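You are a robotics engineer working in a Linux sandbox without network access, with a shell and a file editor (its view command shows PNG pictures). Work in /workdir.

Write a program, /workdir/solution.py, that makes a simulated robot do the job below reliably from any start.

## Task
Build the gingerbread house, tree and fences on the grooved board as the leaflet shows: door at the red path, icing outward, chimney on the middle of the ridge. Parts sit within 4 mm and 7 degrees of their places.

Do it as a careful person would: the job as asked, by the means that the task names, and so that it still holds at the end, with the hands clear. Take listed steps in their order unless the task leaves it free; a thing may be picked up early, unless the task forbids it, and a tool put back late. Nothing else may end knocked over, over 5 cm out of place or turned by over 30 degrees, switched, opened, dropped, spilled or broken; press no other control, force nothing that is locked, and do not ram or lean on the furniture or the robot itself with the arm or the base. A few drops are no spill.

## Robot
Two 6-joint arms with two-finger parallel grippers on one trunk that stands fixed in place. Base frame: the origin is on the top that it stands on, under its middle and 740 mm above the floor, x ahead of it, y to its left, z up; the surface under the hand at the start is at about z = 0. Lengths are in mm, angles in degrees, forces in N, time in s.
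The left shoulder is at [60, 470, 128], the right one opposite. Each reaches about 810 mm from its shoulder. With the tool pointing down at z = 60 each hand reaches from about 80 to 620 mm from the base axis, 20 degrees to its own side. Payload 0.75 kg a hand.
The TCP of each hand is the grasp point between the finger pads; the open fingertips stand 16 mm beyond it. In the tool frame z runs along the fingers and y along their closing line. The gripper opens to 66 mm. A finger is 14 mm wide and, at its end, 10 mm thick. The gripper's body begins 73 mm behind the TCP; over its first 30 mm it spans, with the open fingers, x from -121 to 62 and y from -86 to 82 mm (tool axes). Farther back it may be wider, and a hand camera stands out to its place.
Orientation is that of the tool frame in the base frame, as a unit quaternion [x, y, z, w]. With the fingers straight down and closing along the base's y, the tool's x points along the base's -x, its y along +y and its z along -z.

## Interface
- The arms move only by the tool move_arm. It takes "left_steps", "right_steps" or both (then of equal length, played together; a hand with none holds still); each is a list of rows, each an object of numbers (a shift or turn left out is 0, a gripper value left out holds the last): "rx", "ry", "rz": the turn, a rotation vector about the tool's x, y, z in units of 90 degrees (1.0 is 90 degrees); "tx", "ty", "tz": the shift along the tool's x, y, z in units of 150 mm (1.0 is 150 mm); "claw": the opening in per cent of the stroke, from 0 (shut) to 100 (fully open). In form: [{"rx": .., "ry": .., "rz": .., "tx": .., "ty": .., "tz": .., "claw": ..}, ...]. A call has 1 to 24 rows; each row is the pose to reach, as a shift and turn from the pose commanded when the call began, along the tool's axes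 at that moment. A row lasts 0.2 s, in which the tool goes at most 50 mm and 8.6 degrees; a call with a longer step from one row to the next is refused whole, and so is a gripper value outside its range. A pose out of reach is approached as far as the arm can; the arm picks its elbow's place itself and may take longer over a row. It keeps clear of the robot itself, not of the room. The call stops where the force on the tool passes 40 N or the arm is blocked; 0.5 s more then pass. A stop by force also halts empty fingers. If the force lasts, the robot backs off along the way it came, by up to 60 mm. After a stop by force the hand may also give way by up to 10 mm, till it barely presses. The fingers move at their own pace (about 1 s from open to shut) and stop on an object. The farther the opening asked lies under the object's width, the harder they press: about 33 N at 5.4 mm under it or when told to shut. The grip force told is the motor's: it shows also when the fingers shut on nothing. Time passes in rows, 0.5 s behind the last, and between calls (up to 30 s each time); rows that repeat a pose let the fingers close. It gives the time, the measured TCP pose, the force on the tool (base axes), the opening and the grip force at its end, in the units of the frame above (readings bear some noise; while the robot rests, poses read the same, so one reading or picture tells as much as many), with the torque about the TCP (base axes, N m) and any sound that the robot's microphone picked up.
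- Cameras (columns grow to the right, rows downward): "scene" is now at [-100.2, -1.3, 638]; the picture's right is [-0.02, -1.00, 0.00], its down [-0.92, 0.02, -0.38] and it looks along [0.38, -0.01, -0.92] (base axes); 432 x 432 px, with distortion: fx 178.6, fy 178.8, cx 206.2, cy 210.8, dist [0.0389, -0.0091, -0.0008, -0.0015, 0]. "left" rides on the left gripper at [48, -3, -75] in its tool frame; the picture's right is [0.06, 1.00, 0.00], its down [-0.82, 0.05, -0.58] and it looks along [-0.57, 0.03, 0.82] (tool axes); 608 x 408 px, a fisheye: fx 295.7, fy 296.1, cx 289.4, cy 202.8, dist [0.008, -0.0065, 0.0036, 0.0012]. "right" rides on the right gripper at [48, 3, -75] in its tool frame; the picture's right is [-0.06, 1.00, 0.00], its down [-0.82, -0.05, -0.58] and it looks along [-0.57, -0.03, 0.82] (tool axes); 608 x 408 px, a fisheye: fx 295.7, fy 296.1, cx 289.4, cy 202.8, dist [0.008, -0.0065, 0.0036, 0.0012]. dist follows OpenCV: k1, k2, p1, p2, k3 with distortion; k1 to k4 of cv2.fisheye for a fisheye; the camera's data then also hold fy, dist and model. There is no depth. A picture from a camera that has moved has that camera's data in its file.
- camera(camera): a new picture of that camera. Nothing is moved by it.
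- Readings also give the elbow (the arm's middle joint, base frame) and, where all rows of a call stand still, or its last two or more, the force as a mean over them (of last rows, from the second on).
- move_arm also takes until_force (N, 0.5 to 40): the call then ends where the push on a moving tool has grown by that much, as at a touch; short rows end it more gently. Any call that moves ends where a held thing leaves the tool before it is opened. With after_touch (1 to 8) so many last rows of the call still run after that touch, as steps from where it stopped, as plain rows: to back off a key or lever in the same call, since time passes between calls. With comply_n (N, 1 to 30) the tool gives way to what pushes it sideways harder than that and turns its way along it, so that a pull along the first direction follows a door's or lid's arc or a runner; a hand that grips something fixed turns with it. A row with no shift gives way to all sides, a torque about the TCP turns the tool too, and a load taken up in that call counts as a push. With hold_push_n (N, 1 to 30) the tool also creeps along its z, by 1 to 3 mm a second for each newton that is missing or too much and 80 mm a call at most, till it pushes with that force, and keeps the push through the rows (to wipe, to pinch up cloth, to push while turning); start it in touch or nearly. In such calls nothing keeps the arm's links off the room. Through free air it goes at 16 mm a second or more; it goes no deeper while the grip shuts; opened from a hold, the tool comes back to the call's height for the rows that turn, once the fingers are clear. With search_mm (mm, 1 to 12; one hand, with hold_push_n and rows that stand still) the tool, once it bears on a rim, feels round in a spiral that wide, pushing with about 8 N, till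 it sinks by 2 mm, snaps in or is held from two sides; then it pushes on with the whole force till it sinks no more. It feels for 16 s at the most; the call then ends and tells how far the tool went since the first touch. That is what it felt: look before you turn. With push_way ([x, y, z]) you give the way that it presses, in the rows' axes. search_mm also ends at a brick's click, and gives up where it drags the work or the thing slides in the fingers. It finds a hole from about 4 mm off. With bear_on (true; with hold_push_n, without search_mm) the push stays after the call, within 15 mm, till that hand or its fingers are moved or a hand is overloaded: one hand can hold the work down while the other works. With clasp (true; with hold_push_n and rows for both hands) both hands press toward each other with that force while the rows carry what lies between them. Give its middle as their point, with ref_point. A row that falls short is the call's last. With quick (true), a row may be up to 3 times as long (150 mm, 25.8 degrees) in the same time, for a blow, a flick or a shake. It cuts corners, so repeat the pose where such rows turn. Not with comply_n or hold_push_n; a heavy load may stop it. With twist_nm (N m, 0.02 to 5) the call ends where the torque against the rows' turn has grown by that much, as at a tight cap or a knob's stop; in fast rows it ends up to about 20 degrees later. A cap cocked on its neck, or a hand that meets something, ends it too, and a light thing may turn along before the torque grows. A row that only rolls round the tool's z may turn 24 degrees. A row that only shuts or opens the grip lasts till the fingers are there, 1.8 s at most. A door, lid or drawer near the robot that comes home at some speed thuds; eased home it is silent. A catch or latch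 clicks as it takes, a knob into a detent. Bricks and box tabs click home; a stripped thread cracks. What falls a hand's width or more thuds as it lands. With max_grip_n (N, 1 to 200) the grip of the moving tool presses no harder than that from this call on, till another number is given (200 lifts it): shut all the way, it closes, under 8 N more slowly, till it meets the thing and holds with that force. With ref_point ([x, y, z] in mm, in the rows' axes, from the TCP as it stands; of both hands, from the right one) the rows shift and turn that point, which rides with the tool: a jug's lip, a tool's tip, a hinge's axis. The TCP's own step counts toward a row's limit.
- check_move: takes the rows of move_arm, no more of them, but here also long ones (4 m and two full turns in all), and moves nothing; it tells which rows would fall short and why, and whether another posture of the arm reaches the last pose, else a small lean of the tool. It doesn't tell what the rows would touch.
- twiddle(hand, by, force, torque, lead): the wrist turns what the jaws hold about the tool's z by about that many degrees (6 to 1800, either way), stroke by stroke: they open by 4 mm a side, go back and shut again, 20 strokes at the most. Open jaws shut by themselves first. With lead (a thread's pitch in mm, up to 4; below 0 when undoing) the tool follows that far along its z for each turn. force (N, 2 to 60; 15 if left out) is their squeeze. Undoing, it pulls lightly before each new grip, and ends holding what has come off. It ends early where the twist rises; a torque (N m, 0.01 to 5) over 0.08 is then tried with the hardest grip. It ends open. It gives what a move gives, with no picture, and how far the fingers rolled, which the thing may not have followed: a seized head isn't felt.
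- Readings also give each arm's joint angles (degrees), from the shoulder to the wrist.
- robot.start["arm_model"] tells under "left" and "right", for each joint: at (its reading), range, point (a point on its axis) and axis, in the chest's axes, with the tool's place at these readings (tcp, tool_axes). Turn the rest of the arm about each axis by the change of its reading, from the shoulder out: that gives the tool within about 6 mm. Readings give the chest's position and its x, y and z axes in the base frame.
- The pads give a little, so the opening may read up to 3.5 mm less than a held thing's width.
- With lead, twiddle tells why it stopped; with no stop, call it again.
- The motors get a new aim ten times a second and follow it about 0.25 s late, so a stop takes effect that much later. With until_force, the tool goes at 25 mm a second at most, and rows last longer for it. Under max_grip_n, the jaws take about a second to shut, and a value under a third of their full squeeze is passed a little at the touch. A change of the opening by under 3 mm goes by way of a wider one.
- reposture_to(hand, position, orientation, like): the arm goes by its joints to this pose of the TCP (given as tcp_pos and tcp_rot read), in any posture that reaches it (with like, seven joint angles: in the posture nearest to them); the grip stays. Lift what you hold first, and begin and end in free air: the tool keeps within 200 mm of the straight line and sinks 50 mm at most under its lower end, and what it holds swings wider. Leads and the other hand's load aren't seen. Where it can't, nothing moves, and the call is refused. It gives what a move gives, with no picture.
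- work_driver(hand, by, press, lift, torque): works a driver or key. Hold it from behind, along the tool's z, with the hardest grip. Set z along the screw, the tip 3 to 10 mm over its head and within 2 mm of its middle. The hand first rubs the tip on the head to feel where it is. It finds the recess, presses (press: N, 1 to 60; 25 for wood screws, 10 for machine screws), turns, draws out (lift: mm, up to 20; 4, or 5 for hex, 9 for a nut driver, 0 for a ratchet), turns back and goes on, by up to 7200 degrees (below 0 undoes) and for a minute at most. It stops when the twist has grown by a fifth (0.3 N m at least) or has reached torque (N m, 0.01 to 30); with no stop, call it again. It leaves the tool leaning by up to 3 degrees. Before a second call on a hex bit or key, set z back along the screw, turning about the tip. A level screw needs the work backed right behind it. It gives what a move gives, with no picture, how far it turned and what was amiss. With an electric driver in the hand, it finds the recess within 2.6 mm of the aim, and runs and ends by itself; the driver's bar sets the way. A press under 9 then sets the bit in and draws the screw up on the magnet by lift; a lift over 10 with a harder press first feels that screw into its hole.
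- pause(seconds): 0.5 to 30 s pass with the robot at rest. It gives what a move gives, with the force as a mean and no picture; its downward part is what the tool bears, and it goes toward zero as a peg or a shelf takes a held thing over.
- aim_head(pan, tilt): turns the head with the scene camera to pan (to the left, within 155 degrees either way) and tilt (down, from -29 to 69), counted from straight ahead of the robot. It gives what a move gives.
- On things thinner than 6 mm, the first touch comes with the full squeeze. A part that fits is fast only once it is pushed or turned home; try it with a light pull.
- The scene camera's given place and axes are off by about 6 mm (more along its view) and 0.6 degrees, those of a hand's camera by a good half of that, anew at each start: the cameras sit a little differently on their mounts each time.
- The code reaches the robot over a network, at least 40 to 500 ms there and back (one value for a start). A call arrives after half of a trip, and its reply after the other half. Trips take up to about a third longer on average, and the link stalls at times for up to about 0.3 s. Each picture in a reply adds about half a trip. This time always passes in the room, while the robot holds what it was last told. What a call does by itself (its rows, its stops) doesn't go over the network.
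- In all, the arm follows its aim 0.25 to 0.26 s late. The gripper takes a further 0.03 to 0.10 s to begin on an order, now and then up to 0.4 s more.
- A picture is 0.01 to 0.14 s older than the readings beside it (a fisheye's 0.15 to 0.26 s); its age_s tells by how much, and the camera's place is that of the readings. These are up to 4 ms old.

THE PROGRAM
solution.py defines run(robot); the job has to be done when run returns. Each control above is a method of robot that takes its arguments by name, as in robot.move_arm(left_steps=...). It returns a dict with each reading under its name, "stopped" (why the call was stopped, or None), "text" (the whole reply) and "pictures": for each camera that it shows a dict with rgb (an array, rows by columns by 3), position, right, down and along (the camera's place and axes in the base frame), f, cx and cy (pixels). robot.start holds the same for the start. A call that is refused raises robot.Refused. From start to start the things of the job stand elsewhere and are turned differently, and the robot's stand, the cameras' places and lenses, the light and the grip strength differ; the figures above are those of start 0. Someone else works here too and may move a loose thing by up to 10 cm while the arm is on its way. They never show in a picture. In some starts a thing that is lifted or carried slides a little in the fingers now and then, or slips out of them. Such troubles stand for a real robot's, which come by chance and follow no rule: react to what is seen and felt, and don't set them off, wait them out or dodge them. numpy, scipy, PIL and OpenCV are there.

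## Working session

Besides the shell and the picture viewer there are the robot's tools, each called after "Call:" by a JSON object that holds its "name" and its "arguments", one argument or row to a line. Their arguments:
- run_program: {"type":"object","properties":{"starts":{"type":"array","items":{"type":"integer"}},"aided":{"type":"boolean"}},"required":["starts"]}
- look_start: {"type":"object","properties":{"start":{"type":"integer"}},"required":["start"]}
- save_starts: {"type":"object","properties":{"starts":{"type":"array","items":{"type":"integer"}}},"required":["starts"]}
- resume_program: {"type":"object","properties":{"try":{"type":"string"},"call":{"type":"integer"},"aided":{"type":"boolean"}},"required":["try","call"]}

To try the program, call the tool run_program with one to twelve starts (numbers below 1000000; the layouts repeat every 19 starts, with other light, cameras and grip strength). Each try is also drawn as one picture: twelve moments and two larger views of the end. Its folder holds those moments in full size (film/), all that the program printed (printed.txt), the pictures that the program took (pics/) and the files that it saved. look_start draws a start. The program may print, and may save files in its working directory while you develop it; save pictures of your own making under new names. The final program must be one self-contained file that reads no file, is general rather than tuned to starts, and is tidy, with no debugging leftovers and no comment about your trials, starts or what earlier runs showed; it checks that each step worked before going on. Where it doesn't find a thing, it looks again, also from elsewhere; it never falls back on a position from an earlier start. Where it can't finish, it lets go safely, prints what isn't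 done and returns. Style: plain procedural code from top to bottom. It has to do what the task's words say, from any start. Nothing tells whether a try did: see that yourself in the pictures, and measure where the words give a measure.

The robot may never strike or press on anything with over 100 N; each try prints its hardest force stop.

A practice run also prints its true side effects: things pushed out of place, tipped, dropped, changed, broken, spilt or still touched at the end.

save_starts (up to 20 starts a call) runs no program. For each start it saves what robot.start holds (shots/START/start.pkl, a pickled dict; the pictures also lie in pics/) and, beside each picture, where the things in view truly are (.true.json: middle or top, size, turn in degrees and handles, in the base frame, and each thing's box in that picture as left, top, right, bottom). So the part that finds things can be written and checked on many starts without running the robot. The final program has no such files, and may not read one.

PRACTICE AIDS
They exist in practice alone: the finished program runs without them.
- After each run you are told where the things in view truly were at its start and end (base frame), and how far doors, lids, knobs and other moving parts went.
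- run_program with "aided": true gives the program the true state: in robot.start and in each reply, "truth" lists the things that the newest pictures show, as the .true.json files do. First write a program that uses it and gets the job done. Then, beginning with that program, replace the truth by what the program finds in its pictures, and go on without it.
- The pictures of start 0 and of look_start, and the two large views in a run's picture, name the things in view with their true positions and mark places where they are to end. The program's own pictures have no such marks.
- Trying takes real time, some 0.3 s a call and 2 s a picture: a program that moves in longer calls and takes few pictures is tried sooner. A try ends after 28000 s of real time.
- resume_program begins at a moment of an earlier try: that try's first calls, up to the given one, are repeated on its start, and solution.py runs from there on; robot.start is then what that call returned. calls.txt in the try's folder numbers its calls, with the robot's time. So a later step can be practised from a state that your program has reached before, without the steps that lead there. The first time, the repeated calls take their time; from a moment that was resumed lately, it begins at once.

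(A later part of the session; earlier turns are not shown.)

```bash
cd /workdir && wc -l src/*.py dev/*.py && cat src/a_math.py src/b_models.py
```

```text
  111 src/a_math.py
  197 src/b_models.py
  296 src/c_vision.py
  106 src/d_arms.py
  129 src/e_motion.py
  303 src/f_planning.py
   40 src/g_job.py
   46 dev/base0.py
   59 dev/base1.py
   37 dev/exp7.py
   19 dev/fake.py
   42 dev/geo.py
   30 dev/kin.py
   28 dev/lib.py
    5 dev/mont.py
   25 dev/shape.py
 1473 total
"""Builds the gingerbread house, the tree and the fences on the grooved board.

Every thing is a small prism model whose pose is fitted to the edges in the hand cameras' pictures. The board
also serves to calibrate the soft arms. One hand carries a part while the other watches it go in.
Lengths are in mm, angles in degrees; poses are 4 x 4 matrices.
"""
import itertools

import cv2
import numpy as np
from scipy.ndimage import map_coordinates
from scipy.optimize import least_squares
from scipy.sparse.csgraph import dijkstra
from scipy.spatial.transform import Rotation


class Trouble(Exception):
    """A step did not work."""


# ---------------------------------------------------------------- poses and cameras


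def pose(p=(0, 0, 0), R=np.eye(3)):
    T = np.eye(4)
    T[:3, :3], T[:3, 3] = R, p
    return T


def twist(v):
    """The pose of a shift v[:3] and a rotation vector v[3:]."""
    return pose(v[:3], cv2.Rodrigues(np.radians(np.array(v[3:], float)))[0])


def untwist(T):
    return np.r_[T[:3, 3], Rotation.from_matrix(T[:3, :3]).as_rotvec(degrees=True)]


def shift(x=0.0, y=0.0, z=0.0):
    return pose((x, y, z))


def turn(x=0.0, y=0.0, z=0.0):
    return twist((0, 0, 0, x, y, z))


def inv(T):
    return pose(-T[:3, :3].T @ T[:3, 3], T[:3, :3].T)


def apply(T, points):
    return np.asarray(points, float) @ T[:3, :3].T + T[:3, 3]


def unit(v):
    return v / (np.linalg.norm(v, axis=-1, keepdims=True) + 1e-12)


def length(v):
    return np.linalg.norm(v, axis=-1)


def cross(a, b):
    return a[..., [1, 2, 0]] * b[..., [2, 0, 1]] - a[..., [2, 0, 1]] * b[..., [1, 2, 0]]


def gap(A, B):
    """Distance and angle between two poses."""
    v = untwist(inv(A) @ B)
    return np.linalg.norm(v[:3]), np.linalg.norm(v[3:])


def heading(T):
    return np.degrees(np.arctan2(T[1, 0], T[0, 0]))


def frame(p, columns):
    u, _, v = np.linalg.svd(np.array(columns, float).T)
    return pose(p, u @ v)


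def camera_pose(pic):
    return frame(pic["position"], (pic["right"], pic["down"], pic["along"]))


def project(pic, X):
    """Pixels of points given in the camera's frame."""
    k = pic["dist"]
    if pic["model"] == "fisheye":
        r = np.hypot(X[..., 0], X[..., 1]) + 1e-9
        t = np.minimum(np.arctan2(r, X[..., 2]), 1.5)
        s = t * (1 + t ** 2 * (k[0] + t ** 2 * (k[1] + t ** 2 * (k[2] + t ** 2 * k[3])))) / r
        x, y = X[..., 0] * s, X[..., 1] * s
    else:
        x0, y0 = (np.clip(X[..., i] / np.maximum(X[..., 2], 1), -1.6, 1.6) for i in (0, 1))
        r2 = x0 ** 2 + y0 ** 2
        s = 1 + r2 * (k[0] + r2 * (k[1] + r2 * k[4]))
        x = x0 * s + 2 * k[2] * x0 * y0 + k[3] * (r2 + 2 * x0 ** 2)
        y = y0 * s + 2 * k[3] * x0 * y0 + k[2] * (r2 + 2 * y0 ** 2)
    return np.stack([pic["f"] * x + pic["cx"], pic["fy"] * y + pic["cy"]], -1)


def pixel_rays(pic, uv):
    """Unit rays through pixels, in the camera's frame."""
    x, y, k = (uv[..., 0] - pic["cx"]) / pic["f"], (uv[..., 1] - pic["cy"]) / pic["fy"], pic["dist"]
    terms = k if pic["model"] == "fisheye" else (k[0], k[1], k[4], 0)
    t = d = np.hypot(x, y) + 1e-9
    for _ in range(4):
        t = d / (1 + t ** 2 * (terms[0] + t ** 2 * (terms[1] + t ** 2 * (terms[2] + t ** 2 * terms[3]))))
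    t = t if pic["model"] == "fisheye" else np.arctan(t)
    return np.stack([np.sin(t) * x / d, np.sin(t) * y / d, np.cos(t)], -1)
# ---------------------------------------------------------------- models
# A plate's frame has its origin in the middle of the lower edge, z up and the icing toward -y.

KINDS = ("ginger", "green", "wood", "red", "white", "groove", "chamfer")
THICK = 7.0
UPRIGHT = turn(x=90)
GROOVES = ((-40, -20, 72.7), (-40, 70, 72.7), (-100, -76, 25.7), (20, -76, 25.7), (92, 35, 12.7))
GROOVE_HALF, CHAMFER = 3.85, 2.0
SLOPE = 51.3
HALF_OUTLINES = {
    "gable": [(70.5, 0), (72, 1.5), (72, 68.7), (69, 70.7), (60.4, 63.5), (46.1, 81.3), (46.1, 41.7), (37.9, 41.7),
              (37.9, 83.5), (35.9, 85.3), (35.9, 94.1), (0, 138.9)],
    "wall": [(38.9, 0), (40.9, 2), (40.9, 28), (49.1, 28), (49.1, 2), (51.1, 0), (62.5, 0), (62.5, 55.8)],
    "roof": [(62, 0), (62, 92.8)],
    "fence": [(23.5, 0), (25, 1.5), (25, 14), (34, 14), (34, 42), (27, 48.8), (20, 42), (20, 35.8), (16, 35.8),
              (16, 42), (9, 48.8), (2, 42), (2, 35.8)],
    "lower": [(10.5, 0), (12, 1.5), (12, 22), (32, 22), (17, 46), (26, 46), (12, 70.2), (6.1, 70.2), (4.1, 68.2),
              (4.1, 45)],
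    "upper": [(4.1, 30.7), (4.1, 2), (6.1, 0), (12, 0), (12, 8), (32, 8), (17, 32), (26, 32), (12, 56.2), (18, 56.2),
              (0, 86)],
    "chimney": [(0, 22), (17.6, 0), (18, 0), (18, 50)],
}
DOOR = [(-13.5, 15.3), (13.5, 15.3)] + [(13.5 * np.cos(a), 43.5 + 13.5 * np.sin(a)) for a in np.linspace(0, np.pi, 9)]
WINDOW = [(11.5 * np.cos(a), 50 + 11.5 * np.sin(a)) for a in np.linspace(0, 2 * np.pi, 12, endpoint=False)]
KNOB_AT, KNOB_RADIUS, KNOB_HEIGHT = 46.5, 9.0, 18.0


def mirrored(half):
    return list(half) + [(-x, z) for x, z in half[::-1] if x]


def rectangle(x0, x1, y0, y1):
    return [(x0, y0), (x1, y0), (x1, y1), (x0, y1)]


def prism(outline, z0, z1, colour, at=np.eye(4), hole=None, tracked=True):
    """An anticlockwise outline in the x-y plane of the frame `at`, drawn out from z0 to z1."""
    loops = [np.array(outline, float)] + ([np.array(hole, float)[::-1]] if hole else [])
    a, b = np.vstack(loops), np.vstack([np.roll(loop, -1, 0) for loop in loops])
    return dict(loops=loops, a=a, b=b, low=np.r_[a.min(0), z0], high=np.r_[a.max(0), z1], at=at, colour=colour,
                tracked=tracked)


def edge_samples(a, b, face, side, kind, spacing):
    """Rows of point, direction, the normals of the two faces that meet there, and the kind of edge."""
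    a, b = np.array(a, float), np.array(b, float)
    span, way = length(b - a) - 2, unit(b - a)
    count = max(1, int(span / spacing)) * (span > 1.5)
    return [np.r_[a + way * (1 + (i + 0.5) * span / count), way, face, side, KINDS.index(kind)] for i in range(count)]


def prism_edges(pr, spacing):
    rows, z0, z1 = [], pr["low"][2], pr["high"][2]
    for loop in pr["loops"]:
        ways = unit(np.roll(loop, -1, 0) - loop)
        normals = np.c_[ways[:, 1], -ways[:, 0], np.zeros(len(loop))]
        for i, (a, b) in enumerate(zip(loop, np.roll(loop, -1, 0))):
            rows += edge_samples((*a, z1), (*b, z1), (0, 0, 1), normals[i], pr["colour"], spacing)
            rows += edge_samples((*a, z0), (*b, z0), (0, 0, -1), normals[i], pr["colour"], spacing)
            if np.cross(normals[i - 1], normals[i])[2] > 0:
                rows += edge_samples((*a, z0), (*a, z1), normals[i - 1], normals[i], pr["colour"], spacing)
    rows = np.array(rows)
    rows[:, :3] = apply(pr["at"], rows[:, :3])
    for i in (3, 6, 9):
        rows[:, i:i + 3] = rows[:, i:i + 3] @ pr["at"][:3, :3].T
    return rows


def inside_outline(pr, xy):
    a, b, x, y = pr["a"], pr["b"], xy[:, :1], xy[:, 1:2]
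    spans = (a[:, 1] > y) != (b[:, 1] > y)
    cut = a[:, 0] + (y - a[:, 1]) * (b[:, 0] - a[:, 0]) / (b[:, 1] - a[:, 1] + 1e-12)
    return (spans & (x < cut)).sum(1) % 2 == 1


def surface_points(pr, spacing):
    rim = np.vstack([np.linspace(a, b, int(length(b - a) / spacing) + 1, endpoint=False)
                     for a, b in zip(pr["a"], pr["b"])])
    x, y, z = (np.linspace(a, b, int((b - a) / spacing / 2) + 2) for a, b in zip(pr["low"], pr["high"]))
    face = np.array(list(itertools.product(x, y)))
    layers = [(rim, level) for level in z] + [(face[inside_outline(pr, face)], level) for level in z[[0, -1]]]
    return apply(pr["at"], np.vstack([np.c_[xy, np.full(len(xy), level)] for xy, level in layers]))


def model(prisms, spacing=2.5, marks=(), paint=()):
    """A thing's prisms, the samples of its edges that are sought in pictures, and points on its surface."""
    edges = [prism_edges(pr, spacing) for pr in prisms if pr["tracked"]] + ([np.array(marks)] if marks else [])
    points = np.vstack([surface_points(pr, 1.6 * spacing) for pr in prisms])
    return dict(prisms=prisms, paint=list(paint), edges=np.vstack(edges), points=points,
                box=np.array([points.min(0), points.max(0)]))


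def plate(name, colour="ginger", hole=None, extra=()):
    slab = prism(mirrored(HALF_OUTLINES[name]), -THICK / 2, THICK / 2, colour, UPRIGHT, hole)
    return model([slab, *extra])


def board_model():
    marks, up = [], np.array([0, 0, 1.0])

    def ring(corners, z, kind):
        for a, b in zip(corners, corners[1:] + corners[:1]):
            out = unit(np.array([b[1] - a[1], a[0] - b[0], 0.0]))
            sloped = unit(up - out)
            face, side = {"red": (up, out), "chamfer": (up, sloped), "groove": (sloped, -out)}[kind]
            marks.extend(edge_samples((*a, z), (*b, z), face, side, kind, 4))

    path = rectangle(-55, -25, -99, -27)
    ring(path, 0.2, "red")
    for x, y, half in GROOVES:
        ring(rectangle(x - half, x + half, y - GROOVE_HALF, y + GROOVE_HALF), -CHAMFER, "groove")
        w, h = half + CHAMFER, GROOVE_HALF + CHAMFER
        ring(rectangle(x - w, x + w, y - h, y + h), 0, "chamfer")
    return model([prism(rectangle(-140, 140, -100, 100), -20, 0, "white")], 4, marks, [prism(path, 0, 0.2, "red")])


def make_models():
    ring = [(KNOB_RADIUS * np.cos(a), KNOB_AT + KNOB_RADIUS * np.sin(a)) for a in np.arange(12) * np.pi / 6]
    knob = prism(ring, THICK / 2, THICK / 2 + KNOB_HEIGHT, "red", UPRIGHT, tracked=False)
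    stack = prism(mirrored(HALF_OUTLINES["chimney"]), -10.5, 10.5, "ginger", UPRIGHT)
    cap = prism(rectangle(-19.5, 19.5, -12, 12), 50, 53, "white", tracked=False)
    return {
        "board": board_model(),
        "wall rack": model([prism(rectangle(-85, 85, -105, 105), -18, 0, "wood")], 4),
        "roof rack": model([prism(rectangle(-100, 100, -105, 105), -18, 0, "wood")], 4),
        "door gable": plate("gable", hole=DOOR), "window gable": plate("gable", hole=WINDOW),
        "wall": plate("wall"), "roof": plate("roof", extra=[knob]), "fence": plate("fence"),
        "lower tree": plate("lower", "green"), "upper tree": plate("upper", "green"),
        "chimney": model([stack, cap], 2),
        "leaflet": model([prism([(-97, 0), (97, 0), (0, 265)], -210, 210, "white", turn(z=90) @ UPRIGHT)], 7),
    }


MODELS = make_models()


def cast(pr, T, eye, rays):
    """How far each ray from `eye` goes to a prism of a thing at T (inf where it misses)."""
    back = inv(T @ pr["at"])
    o, d = apply(back, eye), rays @ back[:3, :3].T + 1e-9
    t0, t1 = (pr["low"] - o) / d, (pr["high"] - o) / d
    near, far = np.minimum(t0, t1), np.maximum(t0, t1)
    result = np.full(len(rays), np.inf)
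    m = np.flatnonzero(np.maximum(near.max(1), 0) < far.min(1))
    if len(m):
        d, enter, leave = d[m], near[m, 2], far[m, 2]
        on_cap = inside_outline(pr, o[:2] + d[:, :2] * enter[:, None]) & (enter > 0)
        e, w = pr["b"] - pr["a"], pr["a"] - o[:2]
        det = d[:, :1] * e[:, 1] - d[:, 1:2] * e[:, 0] + 1e-12
        t = (w[:, 0] * e[:, 1] - w[:, 1] * e[:, 0]) / det
        s = (w[:, 0] * d[:, 1:2] - w[:, 1] * d[:, :1]) / det
        t[(s < 0) | (s > 1) | (t < np.maximum(enter, 0)[:, None]) | (t > leave[:, None])] = np.inf
        result[m] = np.where(on_cap, enter, t.min(1))
    return result


def first_hits(things, eye, rays, painted=False):
    """Depth and colour index of what each ray meets first, among (model, pose) pairs."""
    depth, colour = np.full(len(rays), np.inf), np.full(len(rays), -1)
    for shape, T in things:
        for pr in shape["prisms"] + shape["paint"] * painted:
            t = cast(pr, T, eye, rays)
            colour[t < depth] = KINDS.index(pr["colour"])
            depth = np.minimum(depth, t)
    return depth, colour


# A finger's half width and thickness along the tool's z, and the boxes of the hand's body, in the tool's frame.
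FINGER_Z = np.array([-73, -62, -50, -40, -30, -20, -10, 0, 8, 16.0])
FINGER_WIDE = np.array([20, 27, 28, 24, 20.3, 16.5, 13.8, 11, 8.8, 6.5])
FINGER_THICK = np.array([27, 27, 27, 26, 23.5, 20, 16, 12, 10, 8.0])
BODY = np.array([((-22, -86, -103), (22, 86, -73)), ((-36, -38, -215), (34, 38, -78)),
                 ((-121, -23, -147), (-36, 23, -87)), ((34, -12, -90), (62, 12, -61))], float)


def corners(box):
    return np.array(list(itertools.product(*np.transpose(box))))


def finger_boxes(opening):
    """Both fingers as stacks of eight-cornered slices, in the tool's frame."""
    return [np.array([(sx * FINGER_WIDE[k], side * (opening / 2 + out * FINGER_THICK[k]), FINGER_Z[k])
                      for k in (i, i + 1) for sx in (-1, 1) for out in (0, 1)])
            for side in (-1, 1) for i in range(len(FINGER_Z) - 1)]


def box_distance(box, P):
    return length(np.maximum(np.maximum(box[0] - P, P - box[1]), 0))


def hand_distance(P, opening):
    """How far points, given in the tool's frame, lie from the fingers and the body of the hand."""
    x, y, z = abs(P[:, 0]), abs(P[:, 1]) - opening / 2, P[:, 2]
    outside = np.c_[0.95 * (x - np.interp(z, FINGER_Z, FINGER_WIDE)),
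                    np.maximum(-y, 0.95 * (y - np.interp(z, FINGER_Z, FINGER_THICK))),
                    np.maximum(z - FINGER_Z[-1], FINGER_Z[0] - z)]
    return np.min([length(np.maximum(outside, 0))] + [box_distance(box, P) for box in BODY], 0)
```

```bash
cd /workdir && cat src/c_vision.py src/d_arms.py
```

```text
# ---------------------------------------------------------------- fitting models to pictures


def ramp(x, low, high):
    return np.clip((x - low) / (high - low), 0, 1)


def colour_ratios(rgb):
    logs = np.log(cv2.GaussianBlur(rgb, (0, 0), 0.6) + 6)
    return logs[..., 0] - logs[..., 1], logs[..., 1] - logs[..., 2]


def colour_cast(pic):
    """The tint of a camera, taken from the bright and nearly grey pixels."""
    rgb = pic["rgb"].astype(np.float32)
    a, b = colour_ratios(rgb)
    grey = (rgb.mean(2) > np.percentile(rgb.mean(2), 75)) & (abs(a) < 0.25) & (abs(b) < 0.25)
    return np.median(a[grey]), np.median(b[grey])


def make_view(pic, tint):
    """A picture with, for each colour of the models, a map of how well each pixel fits it."""
    rgb = pic["rgb"].astype(np.float32)
    a, b = colour_ratios(rgb)
    a, b = a - tint[0], b - tint[1]
    value = rgb.mean(2)
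    warm, off = 0.64 * a + 0.77 * b, 0.77 * a - 0.64 * b
    brown = ramp(-abs(off + 0.03), -0.28, -0.18) * ramp(value, 14, 22)
    grey = ramp(-np.hypot(a, b), -0.26, -0.16)
    maps = dict(ginger=brown * ramp(warm, 0.55, 0.67), wood=brown * ramp(warm, 0.24, 0.38) * ramp(-warm, -0.67, -0.55),
                green=ramp(-a, 0.25, 0.42) * ramp(b + 0.45 * a, 0.07, 0.16) * ramp(value, 14, 22),
                red=ramp(off, 0.28, 0.45) * ramp(a, 0.4, 0.55), grey=grey, light=np.log(value + 6))
    return dict(pic=pic, rgb=rgb, maps=maps, hidden=np.zeros(value.shape, np.uint8))


def hide_boxes(view, boxes, to_camera, margin):
    """Marks what parts of an arm cover in the picture."""
    mask = np.zeros_like(view["hidden"])
    for box in boxes:
        X = apply(to_camera, ((box[:, None] + box[None]) / 2).reshape(-1, 3))
        if X[:, 2].max() > 0:
            cv2.fillConvexPoly(mask, cv2.convexHull(project(view["pic"], X[X[:, 2] > 0]).round().astype(np.int32)), 1)
    view["hidden"] |= cv2.dilate(mask, cv2.getStructuringElement(cv2.MORPH_ELLIPSE, (2 * margin + 1,) * 2))


def in_sight(view, uv, border=6):
    rows, columns = view["hidden"].shape
    u, v = uv[..., 0].round().astype(int), uv[..., 1].round().astype(int)
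    within = (u >= border) & (u < columns - border) & (v >= border) & (v < rows - border)
    return within & (view["hidden"][v.clip(0, rows - 1), u.clip(0, columns - 1)] == 0)


def lookup(image, uv):
    return cv2.remap(image, uv[..., 0].astype(np.float32), uv[..., 1].astype(np.float32), cv2.INTER_LINEAR,
                     borderMode=cv2.BORDER_REPLICATE)


def visible_edges(view, camera, shape, T, things):
    """The edge samples of one thing that should show in a view, with their pixels and outward normals."""
    pic, edges, to_camera = view["pic"], shape["edges"], inv(camera) @ T
    sight = unit(inv(to_camera)[:3, 3] - edges[:, :3])
    face, side, kind = (sight * edges[:, 6:9]).sum(1), (sight * edges[:, 9:12]).sum(1), edges[:, 12].astype(int)
    flat = kind >= KINDS.index("red")
    top_rim = (kind == KINDS.index("white")) & (edges[:, 8] > 0.9) & ((side < 0) | (side > 0.2))
    marks = flat & (kind != KINDS.index("white"))
    chosen = np.where(flat, (face > 0.15) & (top_rim | marks), face * side < 0)
    edges, kind, flat = edges[chosen], kind[chosen], flat[chosen]
    X = apply(to_camera, edges[:, :3])
    uv = project(pic, X)
    way = project(pic, apply(to_camera, edges[:, :3] + edges[:, 3:6])) - uv
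    normal = unit(way[:, ::-1] * (1, -1))
    outward = edges[:, 9:12] + edges[:, 6:9] * ~flat[:, None]
    outward[flat, 2] = 0
    normal *= np.sign(((project(pic, apply(to_camera, edges[:, :3] + 0.2 * outward)) - uv) * normal).sum(1))[:, None]
    ok = (X[:, 2] > 10) & in_sight(view, uv) & (np.linalg.norm(way, axis=1) * np.linalg.norm(X, axis=1) > 90)
    edges, kind, flat, X, uv, normal = (v[ok] for v in (edges, kind, flat, X, uv, normal))
    probes = np.vstack([pixel_rays(pic, uv + normal * s) for s in (-2.5, -0.7, 1, 3.5)]) @ camera[:3, :3].T
    depth, colour = (v.reshape(4, -1) for v in first_hits(things, camera[:3, 3], probes))
    distance = np.linalg.norm(X, axis=1)
    bare = (colour[:2] == KINDS.index("white")).all(0) & np.isin(colour[2:], (-1, KINDS.index("white"))).all(0)
    alone = (colour[:2] == kind).all(0) & (colour[2:] != kind).all(0) & (depth[1:] > distance - 6).all(0)
    ok = np.where(flat, bare | ((kind == KINDS.index("white")) & (colour[:2] == kind).all(0)
                                & (depth[2:] > distance).all(0)), alone)
    return dict(P=edges[ok, :3], kind=kind[ok], uv=uv[ok], normal=normal[ok])


def find_edges(view, seen, reach):
    """Searches along each sample's normal; gives the offsets in pixels, NaN where no such edge is near."""
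    steps = np.arange(-reach - 3, reach + 3.1, 0.5)
    uv = seen["uv"][:, None] + seen["normal"][:, None] * steps[:, None]
    maps, kind = view["maps"], seen["kind"]
    score = np.zeros((len(uv), len(steps) - 12))
    for k in np.unique(kind):
        m, name = kind == k, KINDS[k]
        if name in maps:
            fit = lookup(maps[name], uv[m])
            score[m] = (fit[:, 1:-11] + fit[:, 4:-8] - fit[:, 8:-4] - fit[:, 11:-1]) / 2
        else:
            light, grey = lookup(maps["light"], uv[m]), lookup(maps["grey"], uv[m])
            drop = light[:, 4:-8] - light[:, 8:-4]
            if name == "white":
                score[m] = np.minimum(drop, 0.5) * 5 * grey[:, 1:-11] * ramp(light[:, 2:-10], 4.3, 4.6)
            elif name == "groove" or reach < 2:
                score[m] = drop * 3 * grey[:, 1:-11] * grey[:, 11:-1]
    clear = in_sight(view, uv, 2)
    score *= clear[:, 1:-11] & clear[:, 11:-1]
    best = (score * (1 - 0.4 * (steps[6:-6] / reach) ** 2)).argmax(1)
    found = score[np.arange(len(uv)), best] > 0.45
    fine = np.arange(-2.5, 2.6, 0.25)
    uv = seen["uv"][:, None] + seen["normal"][:, None] * (steps[best + 6][:, None] + fine)[..., None]
    colours = np.stack([map_coordinates(view["rgb"][..., c], [uv[..., 1], uv[..., 0]], order=1) for c in range(3)], -1)
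    contrast = colours[:, 0] - colours[:, -1]
    profile = (colours * unit(contrast)[:, None]).sum(2)
    slope = profile[:, :-4] - profile[:, 4:]
    weight = np.maximum(slope - 0.6 * slope.max(1, keepdims=True), 0)
    offset = steps[best + 6] + (weight * fine[2:-2]).sum(1) / (weight.sum(1) + 1e-9)
    found &= (np.linalg.norm(contrast, axis=1) > 10) & (abs(offset) < reach + 0.3)
    return np.where(found, offset, np.nan)


def node(T, parent=None, shape=None, sigma=None):
    """A pose relative to its parent; sigma tells how far it may be off along and about its own axes."""
    return dict(T=T, parent=parent, shape=shape, sigma=sigma)


def placed_at(nodes, name):
    n = nodes[name]
    return n["T"] if n["parent"] is None else placed_at(nodes, n["parent"]) @ n["T"]


def lineage(nodes, name):
    return [] if name is None else [name] + lineage(nodes, nodes[name]["parent"])


def solids(nodes):
    return [(n["shape"], placed_at(nodes, name)) for name, n in nodes.items() if n["shape"]]


def link_slopes(nodes, free, points, ways, name, other):
    """How far points of one node move along `ways`, against another node, when the free poses change."""
    J = np.zeros((len(points), 6 * len(free)))
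    for sign, start in ((1, name), (-1, other)):
        for link in set(lineage(nodes, start)) & set(free):
            T, i = placed_at(nodes, link), 6 * free.index(link)
            J[:, i:i + 6] += sign * np.c_[ways @ T[:3, :3], np.radians(cross(points - T[:3, 3], ways) @ T[:3, :3])]
    return J


def edge_slopes(nodes, free, view, camera, name, seen):
    """Pixels of edge samples, and how far they move along their normals when the free poses change."""
    C, points = placed_at(nodes, camera), apply(placed_at(nodes, name), seen["P"])
    X = apply(inv(C), points)
    uv = project(view["pic"], X)
    ways = np.stack([((project(view["pic"], X + 0.05 * e) - uv) * seen["normal"]).sum(1) for e in np.eye(3)], 1)
    return uv, link_slopes(nodes, free, points, ways @ C[:3, :3].T / 0.05, name, camera)


def loose_links(nodes, names):
    """The nodes that may move under the named ones, and the weights of their present poses."""
    free = sorted({link for name in names for link in lineage(nodes, name) if nodes[link]["sigma"] is not None})
    return free, np.concatenate([1 / np.array(nodes[name]["sigma"], float) ** 2 for name in free])


def fit(given, views, tracked, reaches=(8, 4, 2, 1.5)):
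    """A copy of the nodes, moved till the tracked things' edges lie on those in the views ({camera node: view}).

    Each tracked node is also told how many of its samples should show and how many do.
    """
    nodes = {name: dict(n) for name, n in given.items()}
    free, stiffness = loose_links(nodes, [*tracked, *views])
    for reach in reaches:
        things, matches = solids(nodes), []
        for name in tracked:
            nodes[name].update(shown=0, matched=0)
            for camera, view in views.items():
                seen = visible_edges(view, placed_at(nodes, camera), nodes[name]["shape"], placed_at(nodes, name), things)
                if len(seen["P"]):
                    offset = find_edges(view, seen, reach)
                    nodes[name]["shown"] += (seen["kind"] != KINDS.index("chamfer")).sum()
                    seen["target"] = seen["uv"] + seen["normal"] * offset[:, None]
                    seen = {key: value[np.isfinite(offset)] for key, value in seen.items()}
                    matches.append((view, camera, name, seen))
        for scale in np.geomspace(reach, max(0.5, reach / 5), 4):
            data = np.zeros((len(stiffness),) * 2)
            pull = -stiffness * np.concatenate([untwist(inv(given[name]["T"]) @ nodes[name]["T"]) for name in free])
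            for view, camera, name, seen in matches:
                uv, J = edge_slopes(nodes, free, view, camera, name, seen)
                seen["miss"] = ((seen["target"] - uv) * seen["normal"]).sum(1)
                weight = 1 / (1 + (seen["miss"] / scale) ** 2) ** 2 / max(1, scale) ** 2
                data += (J * weight[:, None]).T @ J
                pull += J.T @ (weight * seen["miss"])
            for name, step in zip(free, np.linalg.solve(data + np.diag(stiffness), pull).reshape(-1, 6)):
                nodes[name]["T"] = nodes[name]["T"] @ twist(step)
    for _, _, name, seen in matches:
        nodes[name]["matched"] += ((abs(seen["miss"]) < 1) & (seen["kind"] != KINDS.index("chamfer"))).sum()
    for i, name in enumerate(free):
        nodes[name]["information"] = data[6 * i:6 * i + 6, 6 * i:6 * i + 6]
    return nodes


def foreseen_error(nodes, view, camera, tracked, other):
    """By how many mm the first tracked thing's place against another node would be in doubt after such a view."""
    free, stiffness = loose_links(nodes, [*tracked, camera])
    data, things, count = np.diag(stiffness), solids(nodes), []
    for name in tracked:
        seen = visible_edges(view, placed_at(nodes, camera), nodes[name]["shape"], placed_at(nodes, name), things)
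        J = edge_slopes(nodes, free, view, camera, name, seen)[1]
        data += J.T @ J
        count.append(len(J))
    points = np.repeat(apply(placed_at(nodes, tracked[0]), corners(nodes[tracked[0]]["shape"]["box"])), 3, 0)
    J = link_slopes(nodes, free, points, np.tile(np.eye(3), (8, 1)), tracked[0], other)
    return np.sqrt(np.trace(J @ np.linalg.solve(data, J.T)) / 8) + 15 / (count[0] + 1)


def support(n):
    """The share of a fitted thing's edge samples that were found in the pictures."""
    return n["matched"] / max(n["shown"], 20)


# ---------------------------------------------------------------- searching for things by their colours

TABLE = np.array([(40, -600, -1), (700, 600, 1)], float)


def table_points(eye, rays, z=0.0):
    return eye + rays * ((z - eye[2]) / np.minimum(rays[:, 2], -1e-3))[:, None]


def colour_evidence(view, camera, things):
    """For each pixel: its ray, how well it fits each colour, and the depth and fit of what is known to be there."""
    maps, eye = view["maps"], camera[:3, 3]
    uv = np.stack(np.meshgrid(*map(np.arange, view["hidden"].shape[::-1])), -1).reshape(-1, 2)
    rays = pixel_rays(view["pic"], uv) @ camera[:3, :3].T
    depth, colour = first_hits(things, eye, rays, True)
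    ginger, green, wood, red, grey, light = (maps[k].ravel() for k in (*KINDS[:4], "grey", "light"))
    usable = ((box_distance(TABLE, table_points(eye, rays)) == 0) | (colour >= 0)) & (view["hidden"].ravel() == 0)
    usable &= light > 3
    level = np.percentile(light[usable & (colour < 0) & (grey > 0.5)], 40)
    bright = ramp(light - level, 0.15, 0.3)
    fits = np.array([np.maximum(ginger, 0.6 * wood), green, np.maximum(wood, 0.7 * ginger), red, grey * bright,
                     grey * (1 - bright) + 0.2 * (1 - grey)]) * usable
    return dict(uv=uv, rays=rays, eye=eye, fits=fits, depth=depth, known=fits[colour, np.arange(len(uv))])


def blobs(view, evidence, kind, height):
    """Middles, at that height, and areas of the patches of a colour that no known thing explains; largest first."""
    mask = evidence["fits"][KINDS.index(kind)] - evidence["known"] > 0.45
    mask = cv2.morphologyEx(mask.reshape(view["hidden"].shape).astype(np.uint8), cv2.MORPH_OPEN, np.ones((2, 2)))
    count, labels = cv2.connectedComponents(cv2.dilate(mask, np.ones((5, 5))))
    labels, places = (labels * mask).ravel(), table_points(evidence["eye"], evidence["rays"], height)
    area = (length(places - evidence["eye"]) / view["pic"]["f"]) ** 2
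    if view["pic"]["model"] != "fisheye":
        area *= np.cos(np.arctan(length(evidence["uv"] - (view["pic"]["cx"], view["pic"]["cy"])) / view["pic"]["f"])) ** 3
    sizes = np.bincount(labels, area, count)
    return [(np.average(places[labels == i], 0, area[labels == i]), sizes[i]) for i in np.argsort(-sizes) if i]


def hunt(view, camera, pieces, stances, kind, known):
    """Likely poses of a group of (model, pose) pieces on the table, best first, by drawing it over the picture.

    Tried are all turns of each stance, about each unexplained patch of the group's colour `kind`.
    """
    evidence, found = colour_evidence(view, camera, known), []
    eye = evidence["eye"]
    points = np.vstack([apply(T @ pr["at"], corners((pr["low"], pr["high"]))) for shape, T in pieces
                        for pr in shape["prisms"] + shape["paint"] if pr["colour"] == kind])
    middle = (points.min(0) + points.max(0)) / 2
    radius = max(length(apply(T, shape["points"]) - middle).max() for shape, T in pieces)
    least = 0.03 * np.prod(np.sort(np.ptp(points, axis=0))[1:])
    for place, area in blobs(view, evidence, kind, apply(stances[0], middle)[2])[:4]:
        near = np.flatnonzero(length(cross(evidence["rays"], place - eye)) < 1.25 * radius + 15)
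        near = near[(evidence["uv"][near] % max(1, int((len(near) / 1800) ** 0.5)) == 0).all(1)]

        def pose_of(stance, guess):
            return shift(*guess[:2]) @ turn(z=guess[2]) @ shift(*-apply(stance, middle)[:2]) @ stance

        def gain(stance, guess):
            T = pose_of(stance, guess)
            depth, colour = first_hits([(shape, T @ at) for shape, at in pieces], eye, evidence["rays"][near], True)
            front = depth < evidence["depth"][near]
            weights = np.where(np.isin(colour, (KINDS.index("red"), KINDS.index("green"))), 3, 1) * front
            return (weights * (evidence["fits"][colour, near] - evidence["known"][near])).mean()

        for stance in stances if area > least else ():
            guesses = [np.r_[place[:2], angle] for angle in range(0, 360, 15)]
            for guess in sorted(guesses, key=lambda g: -gain(stance, g))[:3]:
                best, step = gain(stance, guess), np.array([radius / 5, radius / 5, 8])
                while step[2] > 0.9:
                    tries = guess + np.vstack([np.diag(step), -np.diag(step)])
                    gains = [gain(stance, g) for g in tries]
                    if max(gains) > best:
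                        best, guess = max(gains), tries[np.argmax(gains)]
                    else:
                        step /= 2
                found.append((best, pose_of(stance, guess)))
    return sorted(found, key=lambda pair: -pair[0])
# ---------------------------------------------------------------- arms: kinematics and calibration

HANDS = ("left", "right")
JOINTS = [0, 1, 3, 4, 5, 6]
UPPER_ARM, FOREARM, HAND_LENGTH = np.array([59.55, 0, 300]), 300.0, 199.8
JOINT_RANGE = np.array([(-45, -45, 17, -125, 12, -171), (120, 67, 155, 125, 121, 171)], float)
DOWN = turn(y=180)
# How far the readings may be off: joint zeros, joints' give per N m of weight, the camera's mount.
ERROR_SIGMA = np.array([1.5] * 6 + [0.02, 0.1, 0.2, 1.0, 1.0, 0.02] + [2.5] * 3 + [0.4] * 3)
ARMS = {}


def chain(arm, q):
    """The tool's pose at joint angles q, and a point on each joint's axis and its direction."""
    R, p, points, axes = np.eye(3), arm["shoulder"], [], []
    links = ((0, 0, 0), UPPER_ARM, (0, 0, FOREARM * 2 / 3), (0, 0, FOREARM / 3), (0, 0, 100), (0, 0, HAND_LENGTH - 100))
    for axis, angle, link in zip(arm["axes"], np.radians(q), links):
        points.append(p)
        axes.append(R @ axis)
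        R = R @ cv2.Rodrigues(axis * angle)[0]
        p = p + R @ link
    return pose(p, R), np.array(points), np.array(axes)


def solve(arm, T):
    """The joint angles for a tool pose, or for many; a pose out of reach gives an elbow out of range."""
    T, upper, offset = np.asarray(T), np.linalg.norm(UPPER_ARM), np.arctan2(UPPER_ARM[0], UPPER_ARM[2])
    x, y, z = (T[..., :3, 3] - HAND_LENGTH * T[..., :3, 2] - arm["shoulder"]).T
    cosine = (x * x + y * y + z * z - upper ** 2 - FOREARM ** 2) / (2 * upper * FOREARM)
    fold = np.where(cosine < 1, np.arccos(cosine.clip(-1, 1)), -1)
    swing = np.arctan2(y, x)
    lean = np.arctan2(np.hypot(x, y), z) - np.arctan2(FOREARM * np.sin(fold), upper + FOREARM * np.cos(fold))
    M = Rotation.from_euler("ZY", np.stack([swing, lean + fold], -1)).inv().as_matrix() @ T[..., :3, :3]
    wrist = (np.arctan2(M[..., 1, 2], M[..., 0, 2]), np.arccos(M[..., 2, 2].clip(-1, 1)),
             np.arctan2(M[..., 2, 1], -M[..., 2, 0]))
    return np.degrees(np.stack([swing, lean - offset, fold + offset, *wrist], -1)) * arm["axes"].sum(1)


def jacobian(T, points, axes):
    return np.r_[np.radians(cross(axes, T[:3, 3] - points)).T, axes.T]


def weight_torques(arm, q):
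    T, points, axes = chain(arm, q)
    middles = np.vstack([(points[1:5] + points[2:6]) / 2, apply(T, (-10, 0, -100))])
    weights = np.outer((0.8, 0.8, 0.4, 0.3, 0.7), (0, 0, -0.00981))
    return np.array([axes[i] @ cross(middles[max(i - 1, 0):] - points[i], weights[max(i - 1, 0):]).sum(0)
                     for i in range(6)])


def bend(arm, q):
    """By how much the joints truly stand off their readings."""
    return arm["errors"][:6] + arm["errors"][6:12] * weight_torques(arm, q)


def true_tool(arm, q=None):
    q = arm["q"] if q is None else q
    return chain(arm, q + bend(arm, q))[0]


def joints_for(arm, T):
    """The readings at which the tool truly is at T."""
    q = solve(arm, T)
    return q - bend(arm, q - bend(arm, q))


def camera_mount(arm):
    return arm["mount"] @ twist(arm["errors"][12:])


def read_joints(arm, reply):
    """The joint readings, refined by the finer reading of the tool's position."""
    q = np.array(reply[arm["hand"] + "_joint angles"], float)[JOINTS]
    T, points, axes = chain(arm, q)
    J = jacobian(T, points, axes)[:3]
    return q + J.T @ np.linalg.solve(J @ J.T + 9 * np.eye(3), reply[arm["hand"] + "_tcp_pos"] - T[:3, 3])


def leeway(q):
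    """By how many degrees joint angles lie within their ranges; the stretched elbow counts less."""
    return np.minimum((q - JOINT_RANGE[0]) * (1, 1, 0.4, 1, 0.5, 1), JOINT_RANGE[1] - q).min(-1)


def make_arm(robot, hand):
    start, side = robot.start, 1 if hand == "left" else -1
    given, chest = start["arm_model"][hand], frame(start["chest position"], start["chest axes"])
    roll, pitch = (0, 0, -side), (0, 1, 0)
    return dict(robot=robot, hand=hand, side=side, other=HANDS[hand == "left"], errors=np.zeros(18), sightings=[],
                shoulder=apply(chest, given["point"][1]), axes=np.array([roll, pitch, pitch, roll, pitch, roll], float),
                mount=inv(chest @ frame(given["tcp"], given["tool_axes"])) @ camera_pose(start["pictures"][hand]),
                tint=colour_cast(start["pictures"][hand]), lens=start["pictures"][hand])


def adjust(arms, board):
    """Fits the arms' errors and the board's place to all sightings; gives the board's pose and the misfit."""
    def misses(x):
        T, rows = board @ twist((x[0], x[1], 0, 0, 0, x[2])), [x[:3] / 50]
        for arm, errors in zip(arms, x[3:].reshape(-1, 18)):
            arm["errors"] = errors
            rows.append(errors / ERROR_SIGMA)
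            rows += [weight @ untwist(inv(true_tool(arm, q) @ camera_mount(arm) @ seen) @ T)
                     for q, seen, weight in arm["sightings"]]
        return np.concatenate(rows)

    x = least_squares(misses, np.concatenate([np.zeros(3)] + [arm["errors"] for arm in arms]), ftol=1e-3).x
    return board @ twist((x[0], x[1], 0, 0, 0, x[2])), np.sqrt(np.mean(misses(x) ** 2))
```

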